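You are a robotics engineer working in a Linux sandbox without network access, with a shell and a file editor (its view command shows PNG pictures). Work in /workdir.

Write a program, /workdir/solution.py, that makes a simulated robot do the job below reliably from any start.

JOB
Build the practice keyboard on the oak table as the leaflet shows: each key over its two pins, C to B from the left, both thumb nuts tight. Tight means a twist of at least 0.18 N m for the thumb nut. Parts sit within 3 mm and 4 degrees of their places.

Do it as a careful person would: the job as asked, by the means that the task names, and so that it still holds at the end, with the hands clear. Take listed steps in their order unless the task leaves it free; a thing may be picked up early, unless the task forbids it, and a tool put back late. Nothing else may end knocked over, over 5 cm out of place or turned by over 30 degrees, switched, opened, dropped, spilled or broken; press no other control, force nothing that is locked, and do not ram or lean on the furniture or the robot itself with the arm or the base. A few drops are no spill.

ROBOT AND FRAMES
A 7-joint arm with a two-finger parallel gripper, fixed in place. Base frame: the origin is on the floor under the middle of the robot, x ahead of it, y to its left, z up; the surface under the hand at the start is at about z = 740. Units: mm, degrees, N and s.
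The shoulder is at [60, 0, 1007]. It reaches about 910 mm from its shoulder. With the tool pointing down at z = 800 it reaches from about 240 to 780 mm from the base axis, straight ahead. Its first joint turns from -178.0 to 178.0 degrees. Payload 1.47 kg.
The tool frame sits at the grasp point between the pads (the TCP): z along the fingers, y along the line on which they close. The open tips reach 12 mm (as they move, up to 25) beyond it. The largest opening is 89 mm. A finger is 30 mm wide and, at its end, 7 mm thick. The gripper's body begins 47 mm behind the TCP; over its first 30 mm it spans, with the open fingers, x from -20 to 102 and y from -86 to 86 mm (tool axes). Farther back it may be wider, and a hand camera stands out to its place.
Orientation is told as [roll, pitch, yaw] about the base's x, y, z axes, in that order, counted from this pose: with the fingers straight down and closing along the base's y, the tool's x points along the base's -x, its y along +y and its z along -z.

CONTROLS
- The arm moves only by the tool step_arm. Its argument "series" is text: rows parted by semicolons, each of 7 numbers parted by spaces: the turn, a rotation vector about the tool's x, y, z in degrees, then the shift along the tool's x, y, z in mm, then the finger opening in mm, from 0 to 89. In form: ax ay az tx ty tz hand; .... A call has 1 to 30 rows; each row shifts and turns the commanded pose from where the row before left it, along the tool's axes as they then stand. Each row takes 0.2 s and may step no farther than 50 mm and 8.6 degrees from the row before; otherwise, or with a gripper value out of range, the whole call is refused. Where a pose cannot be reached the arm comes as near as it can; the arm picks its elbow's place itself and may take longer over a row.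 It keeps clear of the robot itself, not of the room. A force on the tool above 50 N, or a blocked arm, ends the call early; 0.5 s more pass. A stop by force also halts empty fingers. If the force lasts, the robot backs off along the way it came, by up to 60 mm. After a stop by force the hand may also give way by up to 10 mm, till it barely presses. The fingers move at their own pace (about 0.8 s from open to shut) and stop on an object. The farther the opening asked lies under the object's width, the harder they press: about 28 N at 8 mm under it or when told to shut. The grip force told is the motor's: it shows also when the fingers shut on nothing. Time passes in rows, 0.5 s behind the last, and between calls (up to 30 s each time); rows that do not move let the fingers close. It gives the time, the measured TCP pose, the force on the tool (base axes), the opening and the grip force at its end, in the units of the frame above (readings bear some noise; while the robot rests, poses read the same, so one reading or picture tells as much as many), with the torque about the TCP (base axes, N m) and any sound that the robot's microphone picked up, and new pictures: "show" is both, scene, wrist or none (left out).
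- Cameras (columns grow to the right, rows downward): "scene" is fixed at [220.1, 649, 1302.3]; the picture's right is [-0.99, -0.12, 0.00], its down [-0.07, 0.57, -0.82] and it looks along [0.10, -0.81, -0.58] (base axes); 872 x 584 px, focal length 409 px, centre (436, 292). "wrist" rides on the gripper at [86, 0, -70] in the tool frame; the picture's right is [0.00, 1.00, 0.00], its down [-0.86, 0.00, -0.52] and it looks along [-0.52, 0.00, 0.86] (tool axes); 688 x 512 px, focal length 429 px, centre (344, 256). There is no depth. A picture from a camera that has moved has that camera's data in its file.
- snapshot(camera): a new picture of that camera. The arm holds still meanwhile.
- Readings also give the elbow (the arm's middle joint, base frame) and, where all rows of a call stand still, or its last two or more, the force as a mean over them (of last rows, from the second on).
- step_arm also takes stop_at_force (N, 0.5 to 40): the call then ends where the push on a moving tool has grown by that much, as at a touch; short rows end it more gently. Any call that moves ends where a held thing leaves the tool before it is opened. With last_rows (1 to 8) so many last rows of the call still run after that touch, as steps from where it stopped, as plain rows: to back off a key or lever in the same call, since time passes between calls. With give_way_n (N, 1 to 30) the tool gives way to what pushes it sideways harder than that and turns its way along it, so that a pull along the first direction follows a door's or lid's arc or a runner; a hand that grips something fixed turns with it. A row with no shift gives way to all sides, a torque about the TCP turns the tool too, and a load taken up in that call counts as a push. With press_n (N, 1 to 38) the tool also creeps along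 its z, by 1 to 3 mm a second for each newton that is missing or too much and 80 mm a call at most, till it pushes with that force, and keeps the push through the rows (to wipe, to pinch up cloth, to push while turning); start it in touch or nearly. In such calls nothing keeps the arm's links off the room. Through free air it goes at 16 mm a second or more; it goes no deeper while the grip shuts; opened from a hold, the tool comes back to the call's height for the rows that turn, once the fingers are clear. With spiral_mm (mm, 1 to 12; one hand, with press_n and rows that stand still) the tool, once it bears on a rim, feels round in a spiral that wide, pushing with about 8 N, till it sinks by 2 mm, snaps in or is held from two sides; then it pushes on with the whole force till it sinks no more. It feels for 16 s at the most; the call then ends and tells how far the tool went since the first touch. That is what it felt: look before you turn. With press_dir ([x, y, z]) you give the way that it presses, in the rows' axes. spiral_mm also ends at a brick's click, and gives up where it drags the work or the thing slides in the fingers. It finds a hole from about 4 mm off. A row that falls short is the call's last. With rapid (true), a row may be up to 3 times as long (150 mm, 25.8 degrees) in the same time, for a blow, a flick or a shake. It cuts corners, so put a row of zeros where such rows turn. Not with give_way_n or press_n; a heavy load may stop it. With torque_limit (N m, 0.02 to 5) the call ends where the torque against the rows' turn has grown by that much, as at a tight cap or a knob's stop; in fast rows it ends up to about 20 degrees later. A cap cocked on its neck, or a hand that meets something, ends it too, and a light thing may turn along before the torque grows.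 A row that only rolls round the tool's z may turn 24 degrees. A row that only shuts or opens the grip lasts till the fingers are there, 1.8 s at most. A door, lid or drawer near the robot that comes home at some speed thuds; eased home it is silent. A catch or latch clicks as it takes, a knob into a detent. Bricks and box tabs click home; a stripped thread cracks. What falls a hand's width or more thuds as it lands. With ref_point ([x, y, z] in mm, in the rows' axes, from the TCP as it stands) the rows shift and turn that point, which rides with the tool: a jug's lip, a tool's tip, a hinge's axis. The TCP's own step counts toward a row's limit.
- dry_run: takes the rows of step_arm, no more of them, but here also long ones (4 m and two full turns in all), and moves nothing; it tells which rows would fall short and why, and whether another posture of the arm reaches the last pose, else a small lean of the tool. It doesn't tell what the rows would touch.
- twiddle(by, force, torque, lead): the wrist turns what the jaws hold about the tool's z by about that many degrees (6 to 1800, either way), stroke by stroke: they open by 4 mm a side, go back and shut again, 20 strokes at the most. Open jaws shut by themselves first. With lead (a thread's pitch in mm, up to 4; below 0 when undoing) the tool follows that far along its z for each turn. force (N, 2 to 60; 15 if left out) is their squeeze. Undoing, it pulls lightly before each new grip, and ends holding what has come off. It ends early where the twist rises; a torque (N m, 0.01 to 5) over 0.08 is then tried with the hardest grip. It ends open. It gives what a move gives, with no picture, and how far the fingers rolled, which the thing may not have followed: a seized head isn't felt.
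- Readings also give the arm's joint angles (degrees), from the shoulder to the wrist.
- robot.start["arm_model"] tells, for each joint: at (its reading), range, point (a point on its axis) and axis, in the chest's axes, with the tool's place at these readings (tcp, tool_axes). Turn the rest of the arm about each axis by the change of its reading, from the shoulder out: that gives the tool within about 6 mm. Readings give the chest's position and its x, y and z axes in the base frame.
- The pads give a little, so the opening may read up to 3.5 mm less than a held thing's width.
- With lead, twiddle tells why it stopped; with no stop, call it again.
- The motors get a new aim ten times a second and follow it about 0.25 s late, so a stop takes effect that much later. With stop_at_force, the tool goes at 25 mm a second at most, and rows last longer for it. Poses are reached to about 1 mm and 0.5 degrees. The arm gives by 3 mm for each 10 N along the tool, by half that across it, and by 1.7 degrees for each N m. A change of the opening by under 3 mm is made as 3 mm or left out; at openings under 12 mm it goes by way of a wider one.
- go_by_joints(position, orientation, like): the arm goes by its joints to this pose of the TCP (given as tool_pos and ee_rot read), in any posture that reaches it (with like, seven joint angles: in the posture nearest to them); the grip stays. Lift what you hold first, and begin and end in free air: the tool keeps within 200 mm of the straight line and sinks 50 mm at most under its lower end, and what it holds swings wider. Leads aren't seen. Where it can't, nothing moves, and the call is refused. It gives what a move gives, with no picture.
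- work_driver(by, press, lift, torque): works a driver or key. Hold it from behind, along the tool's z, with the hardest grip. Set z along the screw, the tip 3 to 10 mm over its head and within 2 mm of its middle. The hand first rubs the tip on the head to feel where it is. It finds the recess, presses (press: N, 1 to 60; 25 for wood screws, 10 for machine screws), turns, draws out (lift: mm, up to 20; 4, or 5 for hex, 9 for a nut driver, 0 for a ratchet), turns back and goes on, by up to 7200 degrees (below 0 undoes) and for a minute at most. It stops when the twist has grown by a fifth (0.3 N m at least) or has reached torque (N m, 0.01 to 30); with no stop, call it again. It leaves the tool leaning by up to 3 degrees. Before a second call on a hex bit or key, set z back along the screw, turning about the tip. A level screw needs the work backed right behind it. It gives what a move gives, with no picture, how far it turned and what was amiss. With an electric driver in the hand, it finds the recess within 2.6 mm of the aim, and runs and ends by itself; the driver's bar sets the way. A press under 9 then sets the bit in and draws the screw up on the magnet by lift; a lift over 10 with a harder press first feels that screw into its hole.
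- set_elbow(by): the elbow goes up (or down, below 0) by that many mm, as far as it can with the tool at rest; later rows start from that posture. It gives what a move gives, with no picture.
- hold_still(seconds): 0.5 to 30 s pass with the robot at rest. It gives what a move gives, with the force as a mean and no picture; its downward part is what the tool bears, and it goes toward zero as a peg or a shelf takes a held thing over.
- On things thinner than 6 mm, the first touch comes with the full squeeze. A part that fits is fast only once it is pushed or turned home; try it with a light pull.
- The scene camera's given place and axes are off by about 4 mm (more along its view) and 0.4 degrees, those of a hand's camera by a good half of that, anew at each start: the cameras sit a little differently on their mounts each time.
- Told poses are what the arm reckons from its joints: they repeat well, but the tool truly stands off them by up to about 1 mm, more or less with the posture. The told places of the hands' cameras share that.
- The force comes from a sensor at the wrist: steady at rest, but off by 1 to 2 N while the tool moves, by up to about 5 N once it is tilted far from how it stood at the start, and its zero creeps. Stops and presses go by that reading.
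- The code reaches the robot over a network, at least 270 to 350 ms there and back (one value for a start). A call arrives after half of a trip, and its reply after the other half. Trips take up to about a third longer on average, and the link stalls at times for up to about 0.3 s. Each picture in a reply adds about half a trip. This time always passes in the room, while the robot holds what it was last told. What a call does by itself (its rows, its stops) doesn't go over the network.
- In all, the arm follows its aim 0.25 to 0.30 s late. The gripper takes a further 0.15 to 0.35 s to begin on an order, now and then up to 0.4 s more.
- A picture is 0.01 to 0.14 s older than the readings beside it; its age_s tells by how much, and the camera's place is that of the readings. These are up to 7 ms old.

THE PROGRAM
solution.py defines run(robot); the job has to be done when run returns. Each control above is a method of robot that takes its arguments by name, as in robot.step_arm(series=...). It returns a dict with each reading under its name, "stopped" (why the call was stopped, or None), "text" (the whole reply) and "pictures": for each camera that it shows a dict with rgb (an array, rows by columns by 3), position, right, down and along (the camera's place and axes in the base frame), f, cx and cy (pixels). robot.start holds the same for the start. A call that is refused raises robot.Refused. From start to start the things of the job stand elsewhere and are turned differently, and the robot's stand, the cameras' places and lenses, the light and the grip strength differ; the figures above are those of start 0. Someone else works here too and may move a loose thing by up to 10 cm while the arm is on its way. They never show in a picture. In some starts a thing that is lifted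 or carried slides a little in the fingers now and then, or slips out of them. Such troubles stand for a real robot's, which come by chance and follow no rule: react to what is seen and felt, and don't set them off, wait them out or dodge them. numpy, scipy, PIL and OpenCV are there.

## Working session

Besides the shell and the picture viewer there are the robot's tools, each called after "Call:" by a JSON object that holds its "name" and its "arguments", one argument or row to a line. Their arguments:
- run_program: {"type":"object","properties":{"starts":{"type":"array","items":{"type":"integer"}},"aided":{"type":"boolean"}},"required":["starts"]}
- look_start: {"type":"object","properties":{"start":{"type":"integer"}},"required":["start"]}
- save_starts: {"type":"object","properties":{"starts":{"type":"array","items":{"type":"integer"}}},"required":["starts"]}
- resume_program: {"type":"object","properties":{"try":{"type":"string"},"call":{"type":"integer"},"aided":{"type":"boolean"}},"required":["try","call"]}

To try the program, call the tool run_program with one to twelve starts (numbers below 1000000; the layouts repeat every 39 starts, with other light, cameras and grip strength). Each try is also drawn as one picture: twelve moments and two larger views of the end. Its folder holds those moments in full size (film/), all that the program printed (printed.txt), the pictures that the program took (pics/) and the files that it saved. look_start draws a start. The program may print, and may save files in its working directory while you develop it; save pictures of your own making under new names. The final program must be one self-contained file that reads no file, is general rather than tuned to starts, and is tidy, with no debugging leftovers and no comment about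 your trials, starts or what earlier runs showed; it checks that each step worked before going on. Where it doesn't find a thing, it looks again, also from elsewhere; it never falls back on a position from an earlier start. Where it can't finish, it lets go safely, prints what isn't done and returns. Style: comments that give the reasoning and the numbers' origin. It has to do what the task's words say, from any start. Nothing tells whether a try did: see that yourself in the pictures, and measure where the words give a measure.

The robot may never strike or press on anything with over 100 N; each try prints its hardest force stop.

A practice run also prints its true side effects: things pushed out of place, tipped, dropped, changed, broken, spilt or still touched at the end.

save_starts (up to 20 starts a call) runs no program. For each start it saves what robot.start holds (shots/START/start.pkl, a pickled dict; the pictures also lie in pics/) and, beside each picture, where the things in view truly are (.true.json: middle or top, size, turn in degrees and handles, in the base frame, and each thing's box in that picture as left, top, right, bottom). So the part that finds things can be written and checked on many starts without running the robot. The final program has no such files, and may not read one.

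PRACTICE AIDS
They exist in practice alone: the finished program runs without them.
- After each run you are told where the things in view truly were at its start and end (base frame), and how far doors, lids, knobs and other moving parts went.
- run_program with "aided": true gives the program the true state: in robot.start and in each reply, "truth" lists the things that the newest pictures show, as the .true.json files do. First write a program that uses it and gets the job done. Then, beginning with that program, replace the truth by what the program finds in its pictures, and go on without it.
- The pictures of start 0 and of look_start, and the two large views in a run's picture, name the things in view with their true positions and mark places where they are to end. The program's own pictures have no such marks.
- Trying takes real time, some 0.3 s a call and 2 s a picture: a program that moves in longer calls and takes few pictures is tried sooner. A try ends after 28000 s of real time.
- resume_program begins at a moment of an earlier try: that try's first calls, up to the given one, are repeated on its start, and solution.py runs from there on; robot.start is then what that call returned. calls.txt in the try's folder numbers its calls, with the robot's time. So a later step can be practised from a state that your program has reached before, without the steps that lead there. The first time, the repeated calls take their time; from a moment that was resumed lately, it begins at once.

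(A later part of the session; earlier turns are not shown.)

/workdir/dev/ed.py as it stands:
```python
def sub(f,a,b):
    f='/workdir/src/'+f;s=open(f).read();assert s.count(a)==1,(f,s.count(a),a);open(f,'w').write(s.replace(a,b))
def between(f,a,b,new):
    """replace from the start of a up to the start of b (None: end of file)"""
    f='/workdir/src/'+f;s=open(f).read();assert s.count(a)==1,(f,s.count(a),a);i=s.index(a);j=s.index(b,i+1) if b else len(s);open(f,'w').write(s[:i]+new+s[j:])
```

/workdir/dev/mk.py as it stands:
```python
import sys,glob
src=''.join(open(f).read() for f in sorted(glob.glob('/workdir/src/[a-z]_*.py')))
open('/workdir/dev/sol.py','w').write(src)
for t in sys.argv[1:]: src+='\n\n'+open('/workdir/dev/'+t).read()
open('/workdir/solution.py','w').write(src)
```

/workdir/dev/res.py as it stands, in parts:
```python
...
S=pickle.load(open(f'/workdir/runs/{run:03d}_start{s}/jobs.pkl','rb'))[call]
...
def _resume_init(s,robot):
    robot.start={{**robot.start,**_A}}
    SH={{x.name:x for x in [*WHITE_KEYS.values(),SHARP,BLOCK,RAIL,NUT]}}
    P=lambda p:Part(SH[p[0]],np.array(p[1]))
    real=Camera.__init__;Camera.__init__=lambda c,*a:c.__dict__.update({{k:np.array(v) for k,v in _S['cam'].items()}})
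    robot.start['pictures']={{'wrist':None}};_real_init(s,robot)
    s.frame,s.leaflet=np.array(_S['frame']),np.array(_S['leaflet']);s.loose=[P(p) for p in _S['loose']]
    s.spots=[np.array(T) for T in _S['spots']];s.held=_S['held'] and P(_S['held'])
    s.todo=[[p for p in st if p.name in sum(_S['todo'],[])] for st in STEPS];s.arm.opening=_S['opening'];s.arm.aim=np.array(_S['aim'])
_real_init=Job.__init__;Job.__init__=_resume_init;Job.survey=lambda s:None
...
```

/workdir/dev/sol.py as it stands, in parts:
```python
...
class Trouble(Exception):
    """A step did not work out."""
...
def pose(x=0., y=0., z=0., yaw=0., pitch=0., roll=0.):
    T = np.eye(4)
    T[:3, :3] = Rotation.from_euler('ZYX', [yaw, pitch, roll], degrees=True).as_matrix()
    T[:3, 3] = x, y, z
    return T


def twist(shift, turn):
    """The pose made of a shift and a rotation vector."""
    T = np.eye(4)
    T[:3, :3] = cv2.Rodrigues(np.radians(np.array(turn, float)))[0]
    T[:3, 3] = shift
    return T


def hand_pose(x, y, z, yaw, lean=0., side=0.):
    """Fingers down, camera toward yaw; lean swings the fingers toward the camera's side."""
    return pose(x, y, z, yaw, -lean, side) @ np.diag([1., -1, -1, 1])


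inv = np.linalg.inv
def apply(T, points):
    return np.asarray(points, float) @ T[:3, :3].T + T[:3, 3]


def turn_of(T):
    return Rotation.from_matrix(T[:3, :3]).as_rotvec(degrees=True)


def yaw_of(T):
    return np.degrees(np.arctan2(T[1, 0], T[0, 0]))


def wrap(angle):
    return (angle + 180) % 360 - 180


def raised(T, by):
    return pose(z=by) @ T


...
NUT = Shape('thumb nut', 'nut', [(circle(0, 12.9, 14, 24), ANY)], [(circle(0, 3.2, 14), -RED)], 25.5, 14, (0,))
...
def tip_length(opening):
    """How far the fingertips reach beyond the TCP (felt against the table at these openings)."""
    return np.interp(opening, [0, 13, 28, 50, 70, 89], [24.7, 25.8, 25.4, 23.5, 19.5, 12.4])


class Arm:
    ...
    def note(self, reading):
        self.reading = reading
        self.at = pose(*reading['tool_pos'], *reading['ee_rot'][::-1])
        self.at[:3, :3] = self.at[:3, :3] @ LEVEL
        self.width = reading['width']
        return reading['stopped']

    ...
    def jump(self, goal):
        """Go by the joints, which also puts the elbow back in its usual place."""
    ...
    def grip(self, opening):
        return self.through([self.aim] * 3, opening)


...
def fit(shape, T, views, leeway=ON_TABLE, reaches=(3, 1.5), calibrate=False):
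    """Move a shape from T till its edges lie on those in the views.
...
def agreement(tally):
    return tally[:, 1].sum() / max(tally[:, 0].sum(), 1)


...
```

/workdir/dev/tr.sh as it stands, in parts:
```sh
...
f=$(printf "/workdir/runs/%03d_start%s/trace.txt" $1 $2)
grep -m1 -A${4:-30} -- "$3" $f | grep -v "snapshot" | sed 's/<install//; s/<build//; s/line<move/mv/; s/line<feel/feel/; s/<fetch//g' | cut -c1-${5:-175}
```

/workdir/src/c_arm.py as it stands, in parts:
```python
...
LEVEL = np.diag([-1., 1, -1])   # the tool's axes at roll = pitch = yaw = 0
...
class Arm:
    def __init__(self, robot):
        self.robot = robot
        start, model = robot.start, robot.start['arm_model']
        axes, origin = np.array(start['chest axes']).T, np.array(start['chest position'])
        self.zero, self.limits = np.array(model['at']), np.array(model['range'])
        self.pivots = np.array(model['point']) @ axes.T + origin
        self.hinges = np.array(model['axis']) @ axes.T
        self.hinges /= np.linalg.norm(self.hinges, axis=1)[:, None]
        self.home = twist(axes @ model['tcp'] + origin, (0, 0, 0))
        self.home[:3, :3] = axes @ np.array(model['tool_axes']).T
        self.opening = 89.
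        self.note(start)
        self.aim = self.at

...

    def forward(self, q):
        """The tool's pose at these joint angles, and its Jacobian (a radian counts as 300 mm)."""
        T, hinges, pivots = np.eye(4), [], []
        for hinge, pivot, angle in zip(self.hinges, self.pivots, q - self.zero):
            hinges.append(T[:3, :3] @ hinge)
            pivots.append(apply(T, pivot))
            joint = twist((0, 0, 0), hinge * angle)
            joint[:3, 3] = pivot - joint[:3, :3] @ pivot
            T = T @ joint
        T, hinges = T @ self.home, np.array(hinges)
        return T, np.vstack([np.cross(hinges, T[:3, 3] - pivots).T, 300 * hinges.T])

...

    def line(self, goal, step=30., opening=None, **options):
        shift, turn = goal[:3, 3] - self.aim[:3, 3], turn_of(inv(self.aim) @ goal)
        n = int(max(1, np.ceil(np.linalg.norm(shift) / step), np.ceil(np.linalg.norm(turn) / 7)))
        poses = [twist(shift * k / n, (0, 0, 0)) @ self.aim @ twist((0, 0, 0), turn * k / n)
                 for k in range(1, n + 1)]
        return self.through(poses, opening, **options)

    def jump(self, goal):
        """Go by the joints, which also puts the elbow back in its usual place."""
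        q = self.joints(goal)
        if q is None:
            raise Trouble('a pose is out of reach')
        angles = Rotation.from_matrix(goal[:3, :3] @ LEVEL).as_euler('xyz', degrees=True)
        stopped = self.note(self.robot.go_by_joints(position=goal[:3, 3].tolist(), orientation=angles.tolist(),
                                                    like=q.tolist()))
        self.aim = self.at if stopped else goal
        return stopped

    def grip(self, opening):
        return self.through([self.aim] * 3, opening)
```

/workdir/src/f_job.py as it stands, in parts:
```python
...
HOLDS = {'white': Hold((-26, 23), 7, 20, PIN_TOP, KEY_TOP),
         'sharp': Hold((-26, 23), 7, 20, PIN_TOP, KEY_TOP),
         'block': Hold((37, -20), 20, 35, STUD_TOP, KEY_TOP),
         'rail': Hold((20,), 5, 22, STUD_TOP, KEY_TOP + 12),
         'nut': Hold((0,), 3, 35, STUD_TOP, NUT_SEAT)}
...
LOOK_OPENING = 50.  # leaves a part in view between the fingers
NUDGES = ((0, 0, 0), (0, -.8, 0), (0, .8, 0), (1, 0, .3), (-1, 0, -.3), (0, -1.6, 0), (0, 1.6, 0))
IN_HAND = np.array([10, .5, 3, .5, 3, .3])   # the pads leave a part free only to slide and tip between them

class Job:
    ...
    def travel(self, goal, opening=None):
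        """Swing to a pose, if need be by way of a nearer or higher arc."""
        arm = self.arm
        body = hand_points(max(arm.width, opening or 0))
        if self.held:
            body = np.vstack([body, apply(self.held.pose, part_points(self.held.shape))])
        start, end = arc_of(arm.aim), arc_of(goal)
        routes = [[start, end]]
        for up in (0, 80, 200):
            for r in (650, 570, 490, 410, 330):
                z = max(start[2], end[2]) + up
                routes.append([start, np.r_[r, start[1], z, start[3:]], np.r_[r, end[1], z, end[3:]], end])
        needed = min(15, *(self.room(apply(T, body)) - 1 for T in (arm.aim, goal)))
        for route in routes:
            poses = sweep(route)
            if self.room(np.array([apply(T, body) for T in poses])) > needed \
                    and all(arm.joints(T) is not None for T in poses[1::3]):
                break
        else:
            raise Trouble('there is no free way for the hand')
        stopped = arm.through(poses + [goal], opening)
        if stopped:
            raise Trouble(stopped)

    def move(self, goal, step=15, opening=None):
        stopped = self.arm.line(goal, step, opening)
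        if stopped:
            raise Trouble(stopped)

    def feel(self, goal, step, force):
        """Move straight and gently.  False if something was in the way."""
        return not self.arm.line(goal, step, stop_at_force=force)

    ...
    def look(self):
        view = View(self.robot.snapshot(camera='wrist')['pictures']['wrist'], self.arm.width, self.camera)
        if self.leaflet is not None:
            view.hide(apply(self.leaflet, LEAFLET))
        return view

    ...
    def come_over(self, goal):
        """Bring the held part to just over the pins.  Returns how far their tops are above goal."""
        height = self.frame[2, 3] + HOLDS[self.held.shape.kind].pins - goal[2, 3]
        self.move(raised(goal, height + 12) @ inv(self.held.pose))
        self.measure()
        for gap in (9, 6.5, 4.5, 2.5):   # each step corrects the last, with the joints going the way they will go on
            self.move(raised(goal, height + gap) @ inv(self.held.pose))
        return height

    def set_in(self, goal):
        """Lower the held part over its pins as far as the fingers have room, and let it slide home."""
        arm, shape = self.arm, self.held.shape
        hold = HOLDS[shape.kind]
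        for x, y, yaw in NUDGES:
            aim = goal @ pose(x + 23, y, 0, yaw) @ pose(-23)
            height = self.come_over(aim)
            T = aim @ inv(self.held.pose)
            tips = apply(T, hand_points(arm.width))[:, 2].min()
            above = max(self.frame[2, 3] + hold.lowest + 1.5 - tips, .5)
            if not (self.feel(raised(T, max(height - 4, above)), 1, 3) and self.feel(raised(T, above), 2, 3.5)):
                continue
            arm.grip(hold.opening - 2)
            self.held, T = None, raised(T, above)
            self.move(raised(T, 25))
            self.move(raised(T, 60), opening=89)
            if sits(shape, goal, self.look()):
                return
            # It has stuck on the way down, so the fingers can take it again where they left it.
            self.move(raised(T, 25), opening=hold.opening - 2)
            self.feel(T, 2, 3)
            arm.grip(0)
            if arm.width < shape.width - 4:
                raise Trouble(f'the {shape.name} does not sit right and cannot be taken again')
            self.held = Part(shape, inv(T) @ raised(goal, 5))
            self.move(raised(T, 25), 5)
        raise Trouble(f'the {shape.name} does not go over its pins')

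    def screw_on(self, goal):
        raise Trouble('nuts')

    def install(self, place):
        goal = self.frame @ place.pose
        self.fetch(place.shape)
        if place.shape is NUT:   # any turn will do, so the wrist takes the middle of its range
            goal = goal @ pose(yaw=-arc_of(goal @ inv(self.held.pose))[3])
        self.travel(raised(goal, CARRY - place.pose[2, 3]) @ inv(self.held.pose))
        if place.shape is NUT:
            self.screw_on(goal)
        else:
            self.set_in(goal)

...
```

View /workdir/view/m1.png

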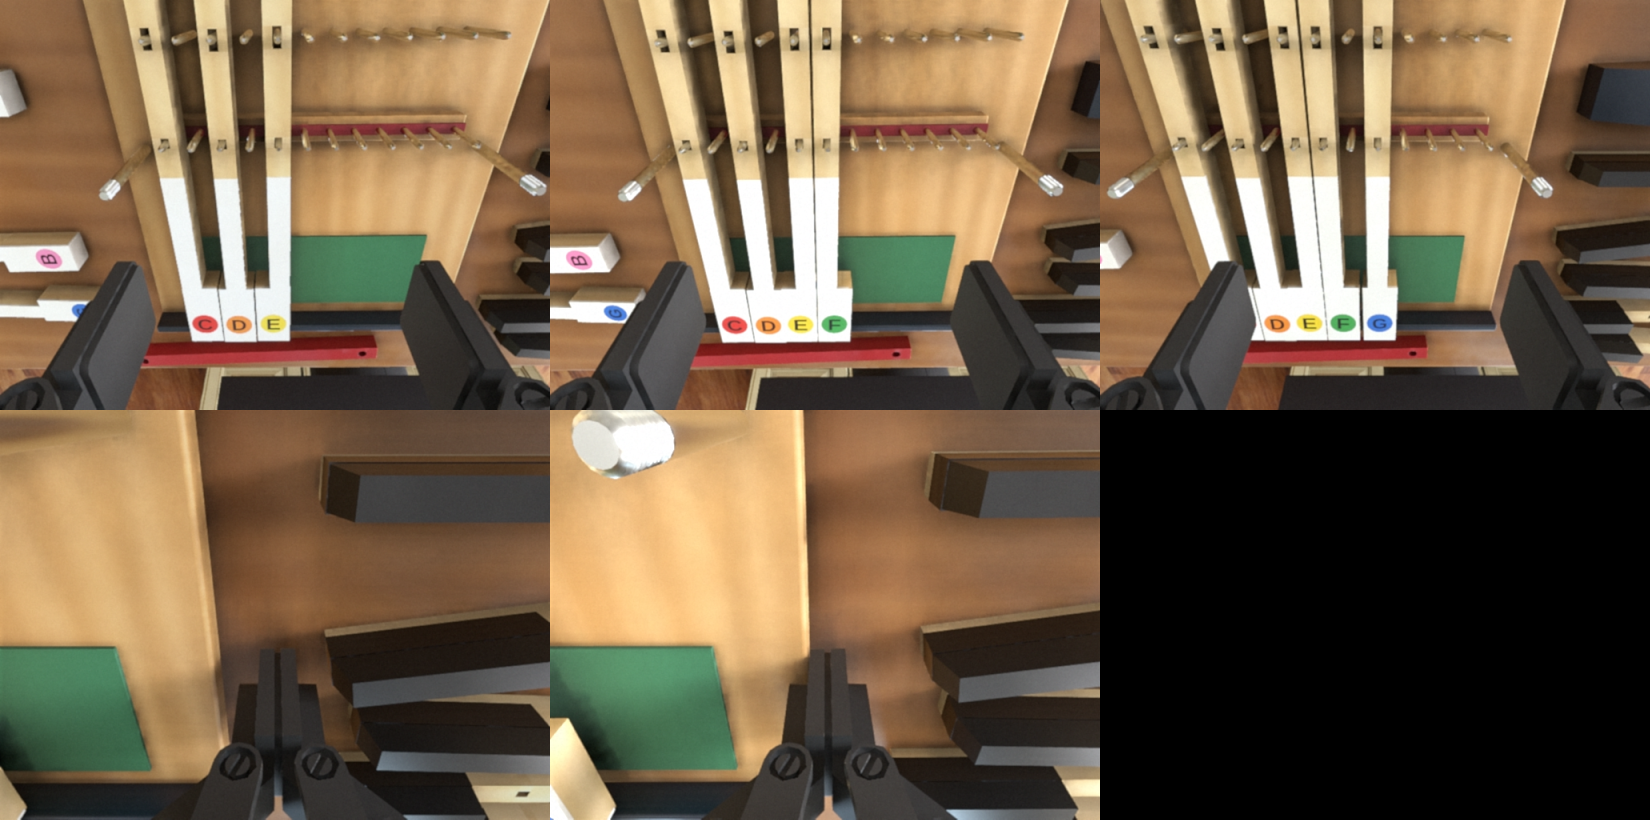

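```bash
cd /workdir/dev; python - <<'E'
from ed import *
between('f_job.py',"    def screw_on","    def install",'''    def start_nut(self, goal):
        """Set the held nut on its stud, whose tip enters it by 5 mm before the thread bites."""
        for x, y, _ in NUDGES:
            height = self.come_over(goal @ pose(x, y))
            T = goal @ pose(x, y) @ inv(self.held.pose)
            self.feel(raised(T, height - 8), 1, 3)
            if self.arm.at[2, 3] - T[2, 3] < height - 2.5:
                self.arm.grip(HOLDS['nut'].opening)
                nut, self.held = self.arm.at @ self.held.pose, None
                return nut
        raise Trouble('the thumb nut does not go on its stud')

    def tighten(self, nut, seat):
        """Screw a nut down.  Between the runs of strokes a picture shows how far it has come."""
        arm, hold, tight = self.arm, HOLDS['nut'], False
        for _ in range(8):
            self.move(hand_pose(*nut[:2, 3], nut[2, 3] + hold.tips + tip_length(NUT.width), yaw_of(arm.aim)))
            stopped = arm.note(self.robot.twiddle(by=1800, force=15, torque=TWIST, lead=PITCH))
            arm.aim = arm.at
            guess = pose(*nut[:2, 3], max(arm.at[2, 3] - hold.tips - tip_length(NUT.width), seat))
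            seen, tally = fit(NUT, guess, [self.look()], [.1, .1, 5, 1e-3, 1e-3, 1e-3], (16, 8, 4, 2))
            if agreement(tally) < .6:
                raise Trouble('the thumb nut is no longer on its stud')
            nut[2, 3] = max(seen[2, 3], seat)
            tight = 'torque asked' in (stopped or '')
            if tight:
                break
        self.unwind()
        if not tight or nut[2, 3] > seat + 2.5:
            raise Trouble('the thumb nut does not come down tight')

    def unwind(self):
        """Rise, and turn the wrist back to the middle of its range."""
        self.move(raised(self.arm.aim, 40))
        self.move(self.arm.aim @ pose(yaw=-self.arm.reading['joint angles'][6]))

''')
sub('f_job.py',"self.screw_on(goal)","self.tighten(self.start_nut(goal), goal[2, 3])")
sub('f_job.py',"IN_HAND =","TWIST = .27         # N m: half as much again as the job asks for\nPITCH = 1.          # the studs are M6\nIN_HAND =")
E
cat > e5.py <<'E'
_ti=Job.tighten
def _tight(self,nut,seat):
    _ti0(self,nut,seat);arm=self.arm
    print('stopped key',arm.reading['stopped'])
    self.move(hand_pose(*nut[:2,3],seat+3+tip_length(26),yaw_of(arm.aim)));arm.grip(0);m0=arm.reading['moment'][2];y0=yaw_of(arm.at);out=[]
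    for k in range(30):
        arm.note(self.robot.step_arm(series='0 0 .5 0 0 0 0; 0 0 0 0 0 0 0'));out.append('%.1f:%.2f'%(y0-yaw_of(arm.at),arm.reading['moment'][2]))
        if abs(arm.reading['moment'][2])>.36: break
    print(m0,*out);arm.aim=arm.at;arm.grip(36);self.move(raised(arm.aim,40))
_ti0=_ti;Job.tighten=_tight
E
python res.py 10 1 396 e5.py
```

```text
(no output)
```

Call:
{"name": "resume_program", "arguments": {
  "try": "010_start1",
  "call": 396
}}

```text
start 1: the program ran to its end; ended at 1168 s after 138 calls; force stops 0; side effects: none; picture: runs/012_start1/film.png
truly, at the start (base frame, mm): red dot key middle [479.0, 404.0, 749.0], turned -4.0 degrees; orange dot key middle [669.0, 419.0, 749.0], turned -8.0 degrees; yellow dot key middle [306.0, 432.0, 749.0], turned -4.0 degrees; green dot key middle [540.0, 416.0, 749.0], turned 0.0 degrees; blue dot key middle [376.0, 403.0, 749.0], turned -3.0 degrees; purple dot key middle [599.0, 435.0, 749.0], turned 2.0 degrees; pink dot key middle [424.0, 412.0, 749.0], turned 1.0 degrees; sharp key middle [322.0, -148.0, 755.0], turned 174.0 degrees; sharp key middle [363.0, -126.0, 755.0], turned -180.0 degrees; sharp key middle [399.0, -144.0, 755.0], turned 178.0 degrees; sharp key middle [447.0, -131.0, 755.0], turned -172.0 degrees; sharp key middle [492.0, -126.0, 755.0], turned -180.0 degrees; end block middle [542.0, -148.0, 756.0], turned -178.0 degrees; end block middle [608.0, -153.0, 756.0], turned -6.0 degrees; key rail middle [307.0, 164.0, 747.0], turned -87.0 degrees; thumb nut middle [314.0, -293.0, 747.0], turned -100.0 degrees
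truly, at the end (base frame, mm): red dot key middle [498.0, 191.0, 778.0], turned -90.0 degrees; orange dot key middle [497.0, 167.0, 778.0], turned -90.0 degrees; yellow dot key middle [498.0, 144.0, 778.0], turned -90.0 degrees; green dot key middle [497.0, 121.0, 778.0], turned -90.0 degrees; blue dot key middle [498.0, 97.0, 778.0], turned -90.0 degrees; purple dot key middle [497.0, 74.0, 778.0], turned -91.0 degrees; pink dot key middle [498.0, 50.0, 778.0], turned -90.0 degrees; sharp key middle [523.0, 182.0, 784.0], turned -90.0 degrees; sharp key middle [523.0, 58.0, 784.0], turned -90.0 degrees; sharp key middle [523.0, 153.0, 784.0], turned -90.0 degrees; sharp key middle [523.0, 112.0, 784.0], turned -90.0 degrees; sharp key middle [523.0, 85.0, 784.0], turned -91.0 degrees; end block middle [498.0, 219.0, 773.0], turned -90.0 degrees; end block middle [498.0, 22.0, 773.0], turned -90.0 degrees; key rail middle [507.0, 121.0, 796.0], turned 90.0 degrees; thumb nut middle [506.0, 218.0, 810.0], turned -48.0 degrees
stopped key None
0.1 0.2:0.28 0.6:0.22 1.3:0.15 1.6:0.20 2.2:0.14 2.6:0.07 3.2:0.31 3.9:0.35 4.2:0.15 4.8:0.18 5.1:0.31 5.8:0.26 6.1:0.13 6.8:0.13 7.1:0.11 7.9:0.26 8.2:0.20 8.9:0.25 9.2:0.07 9.9:0.13 10.2:0.11 10.9:0.16 11.2:0.10 11.9:0.13 12.2:0.10 12.9:0.25 13.2:0.09 14.0:0.14 14.3:0.20 14.7:0.15
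stopped key None
-0.03 0.5:0.09 0.9:0.09 1.4:0.04 1.8:0.03 2.2:0.12 2.6:0.09 3.1:0.20 3.5:0.17 4.0:0.21 4.5:0.13 5.2:0.21 5.4:0.24 6.2:0.16 6.4:0.27 7.1:0.19 7.4:0.27 8.0:0.32 8.7:0.23 8.9:0.16 9.6:0.23 10.1:0.14 10.3:0.19 10.9:0.30 11.5:0.22 12.1:0.34 12.3:0.20 12.9:0.35 13.6:0.30 14.2:0.22 14.4:0.26
```

```bash
cd /workdir/dev; grep "TROUBLE\|feel<start\|==\|twiddle\|fit thumb nut tighten\|grip<start\|unwind" ../runs/012_start1/trace.txt | sed 's/<install//; s/<build//' | cut -c1-260; grep -c . ../runs/012_start1/trace.txt; grep "^#4[34]" ../runs/012_start1/trace.txt | sed -n 1,12p | cut -c1-150
```

```text
== left thumb nut at call 396
#412 t696  line<feel<start_nut (-14.98 97.98 102.65 | 26.19 -0.60 0.30) F -0.1 0.1 -0.2 M -0.04 -0.02 -0.01 w 25.5 27.8 q 6 15 20 121 -6 44 4 stopped in row 6: the force on the tool changed by as much as was asked; the commanded pose now lies on the ro
#419 t703  line<feel<start_nut (-13.28 98.07 103.05 | 26.19 -0.40 -0.40) F -0.7 -0.5 0.3 M 0.04 -0.07 -0.01 w 25.5 27.9 q 7 15 19 120 -7 44 5 stopped in row 6: the force on the tool changed by as much as was asked; the commanded pose now lies on the ro
#426 t711  line<feel<start_nut (-15.28 96.88 98.15 | 25.69 -0.40 0.10) F 0.1 -0.2 -0.2 M -0.02 -0.05 0.01 w 25.3 28.0 q 7 15 19 121 -7 43 5 stopped in row 9: the force on the tool changed by as much as was asked; the commanded pose now lies on the ro
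#427 t713  grip<start_nut (-15.28 96.88 98.15 | 25.69 -0.40 0.10) F -0.3 0.0 -0.1 M 0.0 -0.04 -0.01 w 34.3 0.0 q 7 15 19 121 -7 43 5
#429 t779 twiddle tighten (-13.78 97.57 94.55 | -134.31 -0.40 -0.60) F -0.3 -0.1 -0.2 M 0.01 -0.04 -0.01 w 38.5 0.1 q 32 15 -7 120 3 44 157 fingers rolled: 1060.0 strokes: 7
   fit thumb nut tighten (-14.30 97.32 67.27 | -0.11 0.00 -0.00) moved [ 0.07 -0.07  1.19] [0. 0. 0.] [[48, 48], [24, 24]]
#432 t842 twiddle tighten (-14.38 97.47 94.15 | -134.61 -0.00 -0.50) F -0.3 0.2 -0.5 M -0.03 -0.03 -0.01 w 38.5 0.1 q 34 15 -8 120 4 44 157 fingers rolled: 900.0 strokes: 6
   fit thumb nut tighten (-14.48 97.50 64.92 | -0.11 0.00 -0.00) moved [-0.11  0.11 -0.76] [-0. -0.  0.] [[48, 48], [24, 24]]
#435 t879 twiddle tighten (-14.48 98.07 92.95 | 59.89 0.20 -0.50) F -0.6 -0.2 -0.4 M 0.03 -0.08 -0.02 w 38.5 0.2 q 10 16 16 121 -7 43 -28 fingers rolled: 207.0 strokes: 4 stopped: the twist at the wrist rose to the torque asked for
   fit thumb nut tighten (-14.65 97.57 63.21 | -0.11 0.00 -0.00) moved [-0.28  0.18 -1.27] [-0. -0.  0.] [[48, 39], [24, 23]]
#437 t881  line<move<unwind (-14.68 98.48 133.45 | 59.89 0.10 -0.50) F -0.4 -0.4 -0.7 M 0.07 -0.05 -0.02 w 34.3 0.1 q 10 11 16 119 -5 49 -30
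#438 t883  line<move<unwind (-14.18 97.77 132.85 | 29.99 0.10 -0.40) F -0.3 0.0 -0.3 M 0.0 -0.04 -0.01 w 34.3 0.2 q 12 12 13 118 -4 49 0
== right thumb nut at call 472
#488 t955  line<feel<start_nut (-14.77 -97.82 98.05 | 2.89 -0.40 -0.30) F 0.2 0.1 -0.9 M 0.07 -0.04 0.01 w 25.5 28.0 q 1 6 2 132 0 40 0 stopped in row 9: the force on the tool changed by as much as was asked; the commanded pose now lies on the ro
#489 t957  grip<start_nut (-14.77 -97.82 98.05 | 2.89 -0.40 -0.30) F -0.2 -0.3 -0.4 M 0.04 -0.02 -0.01 w 34.8 0.0 q 1 6 2 132 0 40 0
#491 t1021 twiddle tighten (-14.27 -97.53 96.05 | -157.61 0.60 0.50) F -0.2 -0.1 -0.6 M 0.03 -0.02 -0.01 w 38.5 0.0 q 12 6 -9 132 1 39 159 fingers rolled: 1060.0 strokes: 7
   fit thumb nut tighten (-14.18 -97.89 66.54 | -0.11 0.00 -0.00) moved [-0.01 -0.01 -1.04] [ 0. -0. -0.] [[48, 47], [24, 24]]
#494 t1084 twiddle tighten (-14.68 -97.93 93.25 | -158.21 -0.60 0.10) F -0.3 -0.3 -0.7 M 0.05 -0.04 -0.01 w 38.5 0.1 q 12 7 -9 131 1 41 159 fingers rolled: 900.0 strokes: 6
   fit thumb nut tighten (-14.24 -97.77 63.87 | -0.11 0.00 -0.00) moved [-0.07  0.11 -0.91] [-0. -0. -0.] [[48, 40], [24, 24]]
#497 t1121 twiddle tighten (-14.88 -98.02 92.25 | 27.59 -0.30 -0.20) F 0.0 -0.1 -0.5 M 0.02 0.0 -0.01 w 38.5 0.2 q 0 7 3 132 0 39 -24 fingers rolled: 207.0 strokes: 4 stopped: the twist at the wrist rose to the torque asked for
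   fit thumb nut tighten (-14.33 -97.61 64.16 | -0.11 0.00 -0.00) moved [-0.16  0.26  0.37] [-0. -0.  0.] [[48, 46], [24, 24]]
#499 t1123  line<move<unwind (-14.77 -97.72 132.35 | 27.59 -0.30 -0.20) F -0.1 -0.2 -0.5 M 0.04 -0.01 -0.02 w 34.3 0.1 q 0 2 3 130 0 46 -24
#500 t1125  line<move<unwind (-14.87 -97.42 132.15 | 3.19 -0.30 -0.20) F 0.1 -0.2 -0.6 M 0.03 0.01 -0.01 w 34.3 0.1 q 0 2 2 130 0 46 0
153
#430 snapshot look<tighten<install view 4
#431 t781  line<move<tighten (-14.68 97.38 96.15 | -134.41 0.20 -0.00) F -0.2 0.2 -0.4 M -0.02 -0.02 -0.01 w 35.6 0.1 q 33 15 -7 121 2 43 158
#432 t842 twiddle tighten<install<build (-14.38 97.47 94.15 | -134.61 -0.00 -0.50) F -0.3 0.2 -0.5 M -0.03 -0.03 -0.01 w 38.5 0.1 q 34 15 -8 120 4 44 
#433 snapshot look<tighten<install view 5
#434 t844  line<move<tighten (-14.58 97.38 93.15 | -134.61 0.10 -0.00) F -0.1 -0.1 -0.6 M 0.02 -0.01 -0.01 w 35.2 0.1 q 34 15 -8 121 3 43 158
#435 t879 twiddle tighten<install<build (-14.48 98.07 92.95 | 59.89 0.20 -0.50) F -0.6 -0.2 -0.4 M 0.03 -0.08 -0.02 w 38.5 0.2 q 10 16 16 121 -7 43 -2
#436 snapshot look<tighten<install view 6
#437 t881  line<move<unwind (-14.68 98.48 133.45 | 59.89 0.10 -0.50) F -0.4 -0.4 -0.7 M 0.07 -0.05 -0.02 w 34.3 0.1 q 10 11 16 119 -5 49 -30
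#438 t883  line<move<unwind (-14.18 97.77 132.85 | 29.99 0.10 -0.40) F -0.3 0.0 -0.3 M 0.0 -0.04 -0.01 w 34.3 0.2 q 12 12 13 118 -4 49 0
#439 t884  line<move<install (-13.78 97.47 91.55 | 30.09 -0.20 -0.20) F -0.2 0.0 0.1 M 0.01 -0.04 -0.02 w 34.3 0.0 q 13 16 13 121 -5 43 0
#440 t886  grip<install<build (-14.88 97.78 90.85 | 30.19 -0.20 0.00) F -1.5 1.6 -0.3 M -0.04 -0.07 0.1 w 25.3 27.7 q 13 16 13 121 -5 43 0
#441 t887  install<build (-14.88 97.78 90.85 | 29.99 -0.20 0.00) F -0.8 0.4 -0.5 M -0.07 -0.09 0.28 w 25.3 27.9 q 13 16 13 121 -5 43 0
```

```bash
cd /workdir/dev; cat > e6.py <<'E'
def _b(self):
    arm=self.arm;arm.aim=arm.at;arm.opening=35;F=self.frame
    self.move(hand_pose(*apply(F,[-14.4,97.6,0])[:2],F[2,3]+63+3+tip_length(26),yaw_of(arm.aim)))
    for lim in (.18,.24,.3,.36,.44,.55,.7):
        arm.grip(0);y0=yaw_of(arm.at);m0=arm.reading['moment'][2]
        o=self.robot.step_arm(series='; '.join(['0 0 1.5 0 0 0 0']*30),torque_limit=lim);arm.note(o);arm.aim=arm.at
        print(lim,'turned %.1f'%wrap(y0-yaw_of(arm.at)),m0,o['moment'][2],o['width'],(o['stopped'] or '')[:90],[l for l in o['text'].split('\n') if 'ound' in l or 'heard' in l]);arm.grip(35)
    self.move(raised(arm.aim,40))
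Job.build=_b
E
python res.py 12 1 396 e6.py
```

```text
(no output)
```

Call:
{"name": "resume_program", "arguments": {
  "try": "012_start1",
  "call": 438
}}

```text
start 1: the program ran to its end; ended at 943 s after 23 calls; force stops 0; side effects: none; picture: runs/013_start1/film.png
truly, at the start (base frame, mm): red dot key middle [479.0, 404.0, 749.0], turned -4.0 degrees; orange dot key middle [669.0, 419.0, 749.0], turned -8.0 degrees; yellow dot key middle [306.0, 432.0, 749.0], turned -4.0 degrees; green dot key middle [540.0, 416.0, 749.0], turned 0.0 degrees; blue dot key middle [376.0, 403.0, 749.0], turned -3.0 degrees; purple dot key middle [599.0, 435.0, 749.0], turned 2.0 degrees; pink dot key middle [424.0, 412.0, 749.0], turned 1.0 degrees; sharp key middle [322.0, -148.0, 755.0], turned 174.0 degrees; sharp key middle [363.0, -126.0, 755.0], turned -180.0 degrees; sharp key middle [399.0, -144.0, 755.0], turned 178.0 degrees; sharp key middle [447.0, -131.0, 755.0], turned -172.0 degrees; sharp key middle [492.0, -126.0, 755.0], turned -180.0 degrees; end block middle [542.0, -148.0, 756.0], turned -178.0 degrees; end block middle [608.0, -153.0, 756.0], turned -6.0 degrees; key rail middle [307.0, 164.0, 747.0], turned -87.0 degrees; thumb nut middle [314.0, -293.0, 747.0], turned -100.0 degrees
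truly, at the end (base frame, mm): red dot key middle [498.0, 191.0, 778.0], turned -90.0 degrees; orange dot key middle [497.0, 167.0, 778.0], turned -90.0 degrees; yellow dot key middle [498.0, 144.0, 778.0], turned -90.0 degrees; green dot key middle [497.0, 121.0, 778.0], turned -90.0 degrees; blue dot key middle [498.0, 97.0, 778.0], turned -90.0 degrees; purple dot key middle [498.0, 74.0, 778.0], turned -91.0 degrees; pink dot key middle [498.0, 50.0, 778.0], turned -90.0 degrees; sharp key middle [523.0, 182.0, 784.0], turned -90.0 degrees; sharp key middle [523.0, 59.0, 784.0], turned -90.0 degrees; sharp key middle [523.0, 153.0, 784.0], turned -90.0 degrees; sharp key middle [523.0, 112.0, 784.0], turned -90.0 degrees; sharp key middle [523.0, 86.0, 784.0], turned -91.0 degrees; end block middle [498.0, 219.0, 773.0], turned -90.0 degrees; end block middle [499.0, 23.0, 773.0], turned -90.0 degrees; key rail middle [507.0, 121.0, 796.0], turned 90.0 degrees; thumb nut middle [507.0, 218.0, 810.0], turned -48.0 degrees
0.18 turned 0.8 0.05 -0.03 25.3 stopped in row 3: the torque grew by the amount asked; the commanded pose is now the measu []
0.24 turned 0.7 -0.09 -0.11 25.3 stopped in row 2: the torque grew by the amount asked; the commanded pose is now the measu []
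0.3 turned 0.4 -0.08 -0.04 25.3 stopped in row 3: the torque grew by the amount asked; the commanded pose is now the measu []
0.36 turned 1.2 -0.06 -0.02 25.5 stopped in row 3: the torque grew by the amount asked; the commanded pose is now the measu []
0.44 turned 44.7 0.11 0.17 26.0  []
0.55 turned 44.7 -0.01 0.16 25.3  []
0.7 turned 44.7 -0.07 0.2 26.0  []
```

```bash
cd /workdir/dev; cat > e7.py <<'E'
def _b(self):
    arm=self.arm;arm.aim=arm.at;arm.opening=35;F=self.frame;rng=np.random.default_rng(0)
    def go(T,step,**k):
        a=arm.aim;n=int(max(1,np.ceil(np.linalg.norm((T-a)[:3,3])/step)));S=inv(a)@T;t=turn_of(S)/n;s=S[:3,3]/n
        arm.note(self.robot.step_arm(series='; '.join([' '.join('%.4f'%x for x in(*t,*s,35))]*n),**k));arm.aim=T
        E=inv(F)@arm.at;G=inv(F)@T;return np.r_[(E-G)[:3,3],turn_of(E@inv(G))]
    fm=lambda e:'(%.1f %.1f %.1f|%.1f %.1f %.1f)'%tuple(e)
    arm.jump(F@hand_pose(-14,98,200,0))
    print('1mm steps',*[fm(go(F@hand_pose(-14,98,200-k,0),1)) for k in range(1,15)])
    for j in range(5):
        x,y=rng.uniform(-1,1,2);y+=(98,50,0,-50,-98)[j]
        print(fm(go(F@hand_pose(x,y,200,0),15)),fm(go(F@hand_pose(x,y,175,0),15)),fm(go(F@hand_pose(x,y,166,0),3)),fm(go(F@hand_pose(x,y,163,0),1,stop_at_force=3)),fm(go(F@hand_pose(x,y,157,0),1,stop_at_force=3)))
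    print('side',*[fm(go(F@hand_pose(x,y+.3*k,157,0),1)) for k in range(1,9)])
Job.build=_b
E
python res.py 12 1 396 e7.py
```

```text
(no output)
```

Call:
{"name": "resume_program", "arguments": {
  "try": "012_start1",
  "call": 438
}}

```text
start 1: the program ran to its end; ended at 950 s after 48 calls; force stops 0; side effects: none; picture: runs/014_start1/film.png
truly, at the start (base frame, mm): red dot key middle [479.0, 404.0, 749.0], turned -4.0 degrees; orange dot key middle [669.0, 419.0, 749.0], turned -8.0 degrees; yellow dot key middle [306.0, 432.0, 749.0], turned -4.0 degrees; green dot key middle [540.0, 416.0, 749.0], turned 0.0 degrees; blue dot key middle [376.0, 403.0, 749.0], turned -3.0 degrees; purple dot key middle [599.0, 435.0, 749.0], turned 2.0 degrees; pink dot key middle [424.0, 412.0, 749.0], turned 1.0 degrees; sharp key middle [322.0, -148.0, 755.0], turned 174.0 degrees; sharp key middle [363.0, -126.0, 755.0], turned -180.0 degrees; sharp key middle [399.0, -144.0, 755.0], turned 178.0 degrees; sharp key middle [447.0, -131.0, 755.0], turned -172.0 degrees; sharp key middle [492.0, -126.0, 755.0], turned -180.0 degrees; end block middle [542.0, -148.0, 756.0], turned -178.0 degrees; end block middle [608.0, -153.0, 756.0], turned -6.0 degrees; key rail middle [307.0, 164.0, 747.0], turned -87.0 degrees; thumb nut middle [314.0, -293.0, 747.0], turned -100.0 degrees
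truly, at the end (base frame, mm): red dot key middle [498.0, 191.0, 778.0], turned -90.0 degrees; orange dot key middle [497.0, 167.0, 778.0], turned -90.0 degrees; yellow dot key middle [498.0, 144.0, 778.0], turned -90.0 degrees; green dot key middle [497.0, 121.0, 778.0], turned -90.0 degrees; blue dot key middle [498.0, 97.0, 778.0], turned -90.0 degrees; purple dot key middle [498.0, 74.0, 778.0], turned -91.0 degrees; pink dot key middle [498.0, 50.0, 778.0], turned -90.0 degrees; sharp key middle [523.0, 182.0, 784.0], turned -90.0 degrees; sharp key middle [523.0, 59.0, 784.0], turned -90.0 degrees; sharp key middle [523.0, 153.0, 784.0], turned -90.0 degrees; sharp key middle [523.0, 112.0, 784.0], turned -90.0 degrees; sharp key middle [523.0, 86.0, 784.0], turned -91.0 degrees; end block middle [498.0, 219.0, 773.0], turned -90.0 degrees; end block middle [499.0, 23.0, 773.0], turned -90.0 degrees; key rail middle [507.0, 121.0, 796.0], turned 90.0 degrees; thumb nut middle [506.0, 218.0, 810.0], turned -43.0 degrees
1mm steps (0.0 -0.4 -0.1|0.1 0.1 0.1) (0.1 -0.1 0.1|0.1 0.1 0.1) (0.0 -0.5 -0.1|0.1 0.1 0.1) (-0.1 -0.3 -0.1|0.1 0.1 0.1) (0.1 -0.5 0.0|0.1 0.1 0.1) (-0.2 -0.4 -0.1|0.1 0.1 0.1) (0.0 -0.6 -0.3|0.1 0.1 0.1) (-0.1 -0.3 0.0|0.1 0.1 0.1) (-0.2 -0.5 -0.1|0.1 0.1 0.1) (-0.3 -0.4 -0.3|0.1 0.1 0.1) (-0.2 -0.6 -0.3|0.1 0.1 0.1) (-0.1 -0.6 -0.2|0.1 0.1 0.1) (-0.2 -0.7 -0.4|0.1 0.1 0.1) (0.0 -0.5 -0.2|0.1 0.1 0.1)
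(0.1 0.0 0.3|0.1 0.1 0.1) (-0.1 0.0 -0.5|-0.0 0.2 0.1) (0.6 0.2 -0.1|0.1 0.1 0.1) (-0.1 0.0 0.7|0.1 0.1 0.1) (0.1 -0.2 0.0|0.1 0.1 0.1)
(-0.6 0.2 -0.4|0.1 0.1 0.1) (-0.3 0.1 0.2|0.1 0.1 0.1) (-0.2 -0.2 -0.7|0.1 0.1 0.1) (0.3 -0.3 -0.4|0.1 0.1 0.1) (-0.1 0.1 -0.5|0.1 0.1 0.1)
(0.1 0.4 -0.3|0.1 0.0 0.1) (0.2 0.3 -0.8|0.1 0.2 0.1) (0.8 0.7 -0.5|0.1 0.1 0.1) (-0.0 -0.5 -0.7|0.1 0.1 0.1) (-0.1 0.2 -0.8|0.1 0.1 0.1)
(-0.5 0.1 -1.3|0.1 0.1 0.1) (-0.3 0.3 -0.2|0.1 0.1 0.1) (-0.3 0.2 -1.2|0.1 0.2 0.1) (-0.1 0.1 -1.4|0.1 0.1 0.1) (0.2 0.3 -1.7|0.1 0.1 0.1)
(0.2 -0.2 -0.9|0.1 0.1 0.1) (0.1 0.3 -1.4|0.1 0.2 0.1) (0.6 0.3 -0.9|0.1 0.1 0.1) (0.6 0.4 -1.8|0.1 0.1 0.1) (0.2 0.3 -2.3|0.1 0.1 0.1)
side (0.4 -0.0 -2.0|0.1 0.1 0.1) (0.4 -0.3 -2.1|0.1 0.1 0.1) (-0.2 0.9 -2.3|0.1 0.1 0.1) (-0.2 0.5 -2.3|0.1 0.1 0.1) (-0.2 0.2 -2.3|0.1 0.1 0.1) (-0.2 -0.1 -2.3|0.1 0.1 0.1) (-0.2 -0.4 -2.3|0.1 0.1 0.1) (0.7 -0.1 -2.1|0.1 0.1 0.1)
```

```bash
cd /workdir/dev; python - <<'E'
s=open('e7.py').read();i=s.index("    print('1mm steps'")
s=s[:i]+'''    fm=lambda e:'(%.1f %.1f %.1f|%.2f %.2f %.2f)'%tuple(e)
    for x,y,yaw,lean,side in ((0,0,0,0,0),(.3,0,0,0,0),(.3,.3,0,0,0),(.3,.9,0,0,0),(.3,.9,.15,0,0),(.3,.9,.3,0,0),(.3,.9,.45,0,0),(.3,.9,.6,0,0),(.3,.9,.6,.2,0),(.3,.9,.6,.4,0),(.3,.9,.6,.6,0),(0,0,0,0,0)):
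        go(raised(arm.aim,179+F[2,3]-arm.aim[2,3]),15)
        P=lambda z:F@hand_pose(-14+x,98+y,z,yaw,lean,side)
        print((x,y,yaw,lean),fm(go(P(173),1)),fm(go(P(167),1,stop_at_force=3)),fm(go(P(165),1,stop_at_force=3)))
Job.build=_b
'''
open('e7.py','w').write(s)
E
python res.py 12 1 396 e7.py
```

```text
(no output)
```

Call:
{"name": "resume_program", "arguments": {
  "try": "012_start1",
  "call": 438
}}

```text
start 1: the program ran to its end; ended at 965 s after 49 calls; force stops 0; side effects: none; picture: runs/015_start1/film.png
truly, at the start (base frame, mm): red dot key middle [479.0, 404.0, 749.0], turned -4.0 degrees; orange dot key middle [669.0, 419.0, 749.0], turned -8.0 degrees; yellow dot key middle [306.0, 432.0, 749.0], turned -4.0 degrees; green dot key middle [540.0, 416.0, 749.0], turned 0.0 degrees; blue dot key middle [376.0, 403.0, 749.0], turned -3.0 degrees; purple dot key middle [599.0, 435.0, 749.0], turned 2.0 degrees; pink dot key middle [424.0, 412.0, 749.0], turned 1.0 degrees; sharp key middle [322.0, -148.0, 755.0], turned 174.0 degrees; sharp key middle [363.0, -126.0, 755.0], turned -180.0 degrees; sharp key middle [399.0, -144.0, 755.0], turned 178.0 degrees; sharp key middle [447.0, -131.0, 755.0], turned -172.0 degrees; sharp key middle [492.0, -126.0, 755.0], turned -180.0 degrees; end block middle [542.0, -148.0, 756.0], turned -178.0 degrees; end block middle [608.0, -153.0, 756.0], turned -6.0 degrees; key rail middle [307.0, 164.0, 747.0], turned -87.0 degrees; thumb nut middle [314.0, -293.0, 747.0], turned -100.0 degrees
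truly, at the end (base frame, mm): red dot key middle [498.0, 191.0, 778.0], turned -90.0 degrees; orange dot key middle [497.0, 167.0, 778.0], turned -90.0 degrees; yellow dot key middle [498.0, 144.0, 778.0], turned -90.0 degrees; green dot key middle [497.0, 121.0, 778.0], turned -90.0 degrees; blue dot key middle [498.0, 97.0, 778.0], turned -90.0 degrees; purple dot key middle [498.0, 74.0, 778.0], turned -91.0 degrees; pink dot key middle [498.0, 50.0, 778.0], turned -90.0 degrees; sharp key middle [523.0, 182.0, 784.0], turned -90.0 degrees; sharp key middle [523.0, 59.0, 784.0], turned -90.0 degrees; sharp key middle [523.0, 153.0, 784.0], turned -90.0 degrees; sharp key middle [523.0, 112.0, 784.0], turned -90.0 degrees; sharp key middle [523.0, 86.0, 784.0], turned -91.0 degrees; end block middle [498.0, 219.0, 773.0], turned -90.0 degrees; end block middle [499.0, 23.0, 773.0], turned -90.0 degrees; key rail middle [507.0, 121.0, 796.0], turned 90.0 degrees; thumb nut middle [506.0, 218.0, 810.0], turned -43.0 degrees
(0, 0, 0, 0) (0.2 -0.0 0.0|0.10 0.10 0.09) (-0.3 -0.2 -0.5|0.10 0.10 0.09) (-0.1 -0.2 -0.3|0.10 0.10 0.09)
(0.3, 0, 0, 0) (0.2 0.3 -0.5|0.10 0.10 0.09) (-0.1 -0.1 -1.3|0.10 0.10 0.09) (-0.4 -0.1 -0.9|0.10 0.10 0.09)
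(0.3, 0.3, 0, 0) (-0.2 -0.2 -0.9|0.10 0.10 0.09) (-0.3 -0.3 -1.6|0.10 0.10 0.09) (-0.2 -0.4 -1.8|0.10 0.10 0.09)
(0.3, 0.9, 0, 0) (-0.8 -0.2 -1.5|0.10 0.10 0.09) (-0.6 -0.2 -1.9|0.10 0.10 0.09) (-0.6 -0.2 -2.4|0.10 0.10 0.09)
(0.3, 0.9, 0.15, 0) (-0.1 -0.2 -2.6|0.10 0.10 -0.06) (-0.4 -0.2 -2.7|0.10 0.10 -0.06) (-0.3 -0.3 -2.6|0.10 0.10 -0.06)
(0.3, 0.9, 0.3, 0) (-0.3 -0.1 -3.2|0.10 0.10 -0.21) (-0.1 -0.0 -3.5|0.10 0.10 -0.21) (0.2 -0.1 -3.0|0.10 0.10 -0.21)
(0.3, 0.9, 0.45, 0) (-0.5 -0.2 -2.8|0.10 0.10 0.14) (-0.5 -0.4 -3.9|0.10 0.10 0.14) (-0.3 -0.1 -3.4|0.10 0.10 0.14)
(0.3, 0.9, 0.6, 0) (-0.2 -0.4 -3.4|0.10 0.10 -0.01) (0.1 0.2 -4.2|0.10 0.10 -0.01) (0.1 0.1 -4.0|0.10 0.10 -0.01)
(0.3, 0.9, 0.6, 0.2) (-0.5 -0.1 -3.9|0.10 0.30 -0.01) (-0.2 -0.2 -4.5|0.10 0.30 -0.01) (0.1 0.2 -4.1|0.10 0.30 -0.01)
(0.3, 0.9, 0.6, 0.4) (-0.5 -0.0 -4.2|-0.20 0.10 -0.02) (-0.2 0.5 -4.9|-0.20 0.10 -0.02) (-0.1 0.2 -4.8|-0.20 0.10 -0.02)
(0.3, 0.9, 0.6, 0.6) (0.0 -0.4 -4.4|-0.20 0.30 -0.02) (0.3 -0.1 -4.7|-0.20 0.30 -0.02) (0.4 -0.0 -4.5|-0.20 0.30 -0.02)
(0, 0, 0, 0) (0.0 -0.2 -5.6|-0.00 0.30 0.09) (-0.4 -0.1 -5.2|-0.00 0.30 0.09) (-0.2 0.2 -5.0|-0.00 0.30 0.09)
```

```bash
cd /workdir/dev; python - <<'E'
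from ed import *
between('c_arm.py',"        self.opening = 89.\n","    def forward",'''        self.opening, self.aim = 89., self.home
        self.note(start)
        self.aim = self.at

    def note(self, reading):
        """Take in a reply.  Returns why the arm stopped early, or None."""
        self.reading, self.width = reading, reading['width']
        self.at = pose(*reading['tool_pos'], *reading['ee_rot'][::-1])
        self.at[:3, :3] = self.at[:3, :3] @ LEVEL
        # Rows are relative, so the commanded pose is only reckoned.  The arm follows it in steps of about 1 mm
        # and 0.5 degrees; whatever the measured pose differs by beyond half a step corrects the reckoning.
        shift, turn = (self.at - self.aim)[:3, 3], turn_of(self.at @ inv(self.aim))
        aim = twist((0, 0, 0), np.clip(-turn, -.3, .3)) @ self.at
        aim[:3, 3] = self.at[:3, 3] - np.clip(.8 * shift, -.5, .5)
        self.aim = aim
        return reading['stopped']

''')
between('c_arm.py',"            if stopped:\n","    def line",'''            if stopped:
                return stopped
        return None

''')
between('c_arm.py',"    def jump","    def grip","")
sub('f_job.py',"            arm.aim = arm.at\n","")
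sub('f_job.py',"""        for gap in (9, 6.5, 4.5, 2.5):   # each step corrects the last, with the joints going the way they will go on
            self.move(raised(goal, height + gap) @ inv(self.held.pose))
""","""        for gap in (7, 2.5):   # the second step corrects the first
            self.move(raised(goal, height + gap) @ inv(self.held.pose), 2)
""")
sub('f_job.py',"""        for x, y, yaw in NUDGES:
            aim = goal @ pose(x + 23, y, 0, yaw) @ pose(-23)
            height = self.come_over(aim)
            T = aim @ inv(self.held.pose)
""","""        for nudge in NUDGES:
            height = self.come_over(nudge @ goal)
            T = nudge @ goal @ inv(self.held.pose)
""")
sub('f_job.py',"""        for x, y, _ in NUDGES:
            height = self.come_over(goal @ pose(x, y))
            T = goal @ pose(x, y) @ inv(self.held.pose)
            self.feel(raised(T, height - 8), 1, 3)
""","""        for nudge in NUDGES:
            height = self.come_over(nudge @ goal)
            T = nudge @ goal @ inv(self.held.pose)
            self.feel(raised(T, height - 8), 1, 5)
""")
between('f_job.py',"NUDGES = ","TWIST = ",'''# Holes leave about 0.7 mm of play, and the hand is off by about as much: after a miss it tries the next millimetre.
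NUDGES = [pose(x, y) for x, y in sorted(product(range(-2, 3), repeat=2), key=np.linalg.norm)[:13]]
''')
E
sed -i "s/;s.arm.aim=np.array(_S\['aim'\])//" res.py; python mk.py trace.py
cat > sm.sh <<'E'
#!/bin/bash
# summary of a run: troubles and stops
for f in /workdir/runs/$(printf %03d $1)_start${2:-*}/trace.txt; do echo "--- $(dirname $f | xargs basename) $(grep -o 'parts [0-9]*' $f | tr '\n' ' ') $(tail -1 $f)"; awk '/^==/{p=$2" "$3" "$4} /TROUBLE|REFUSED/{print p": "substr($0,1,170)} /stopped in/&&!/lay_down/{if(/force on the tool changed/&&/set_in|start_nut/)c[p]++; else {i=index($0,"stopped in");print p": "$1,$3,substr($0,i,110)}} END{for(k in c)printf "[%s x%d] ",k,c[k];print ""}' $f | sed 's/<install//; s/<build//'; done
E
chmod +x sm.sh
```

```text
(no output)
```

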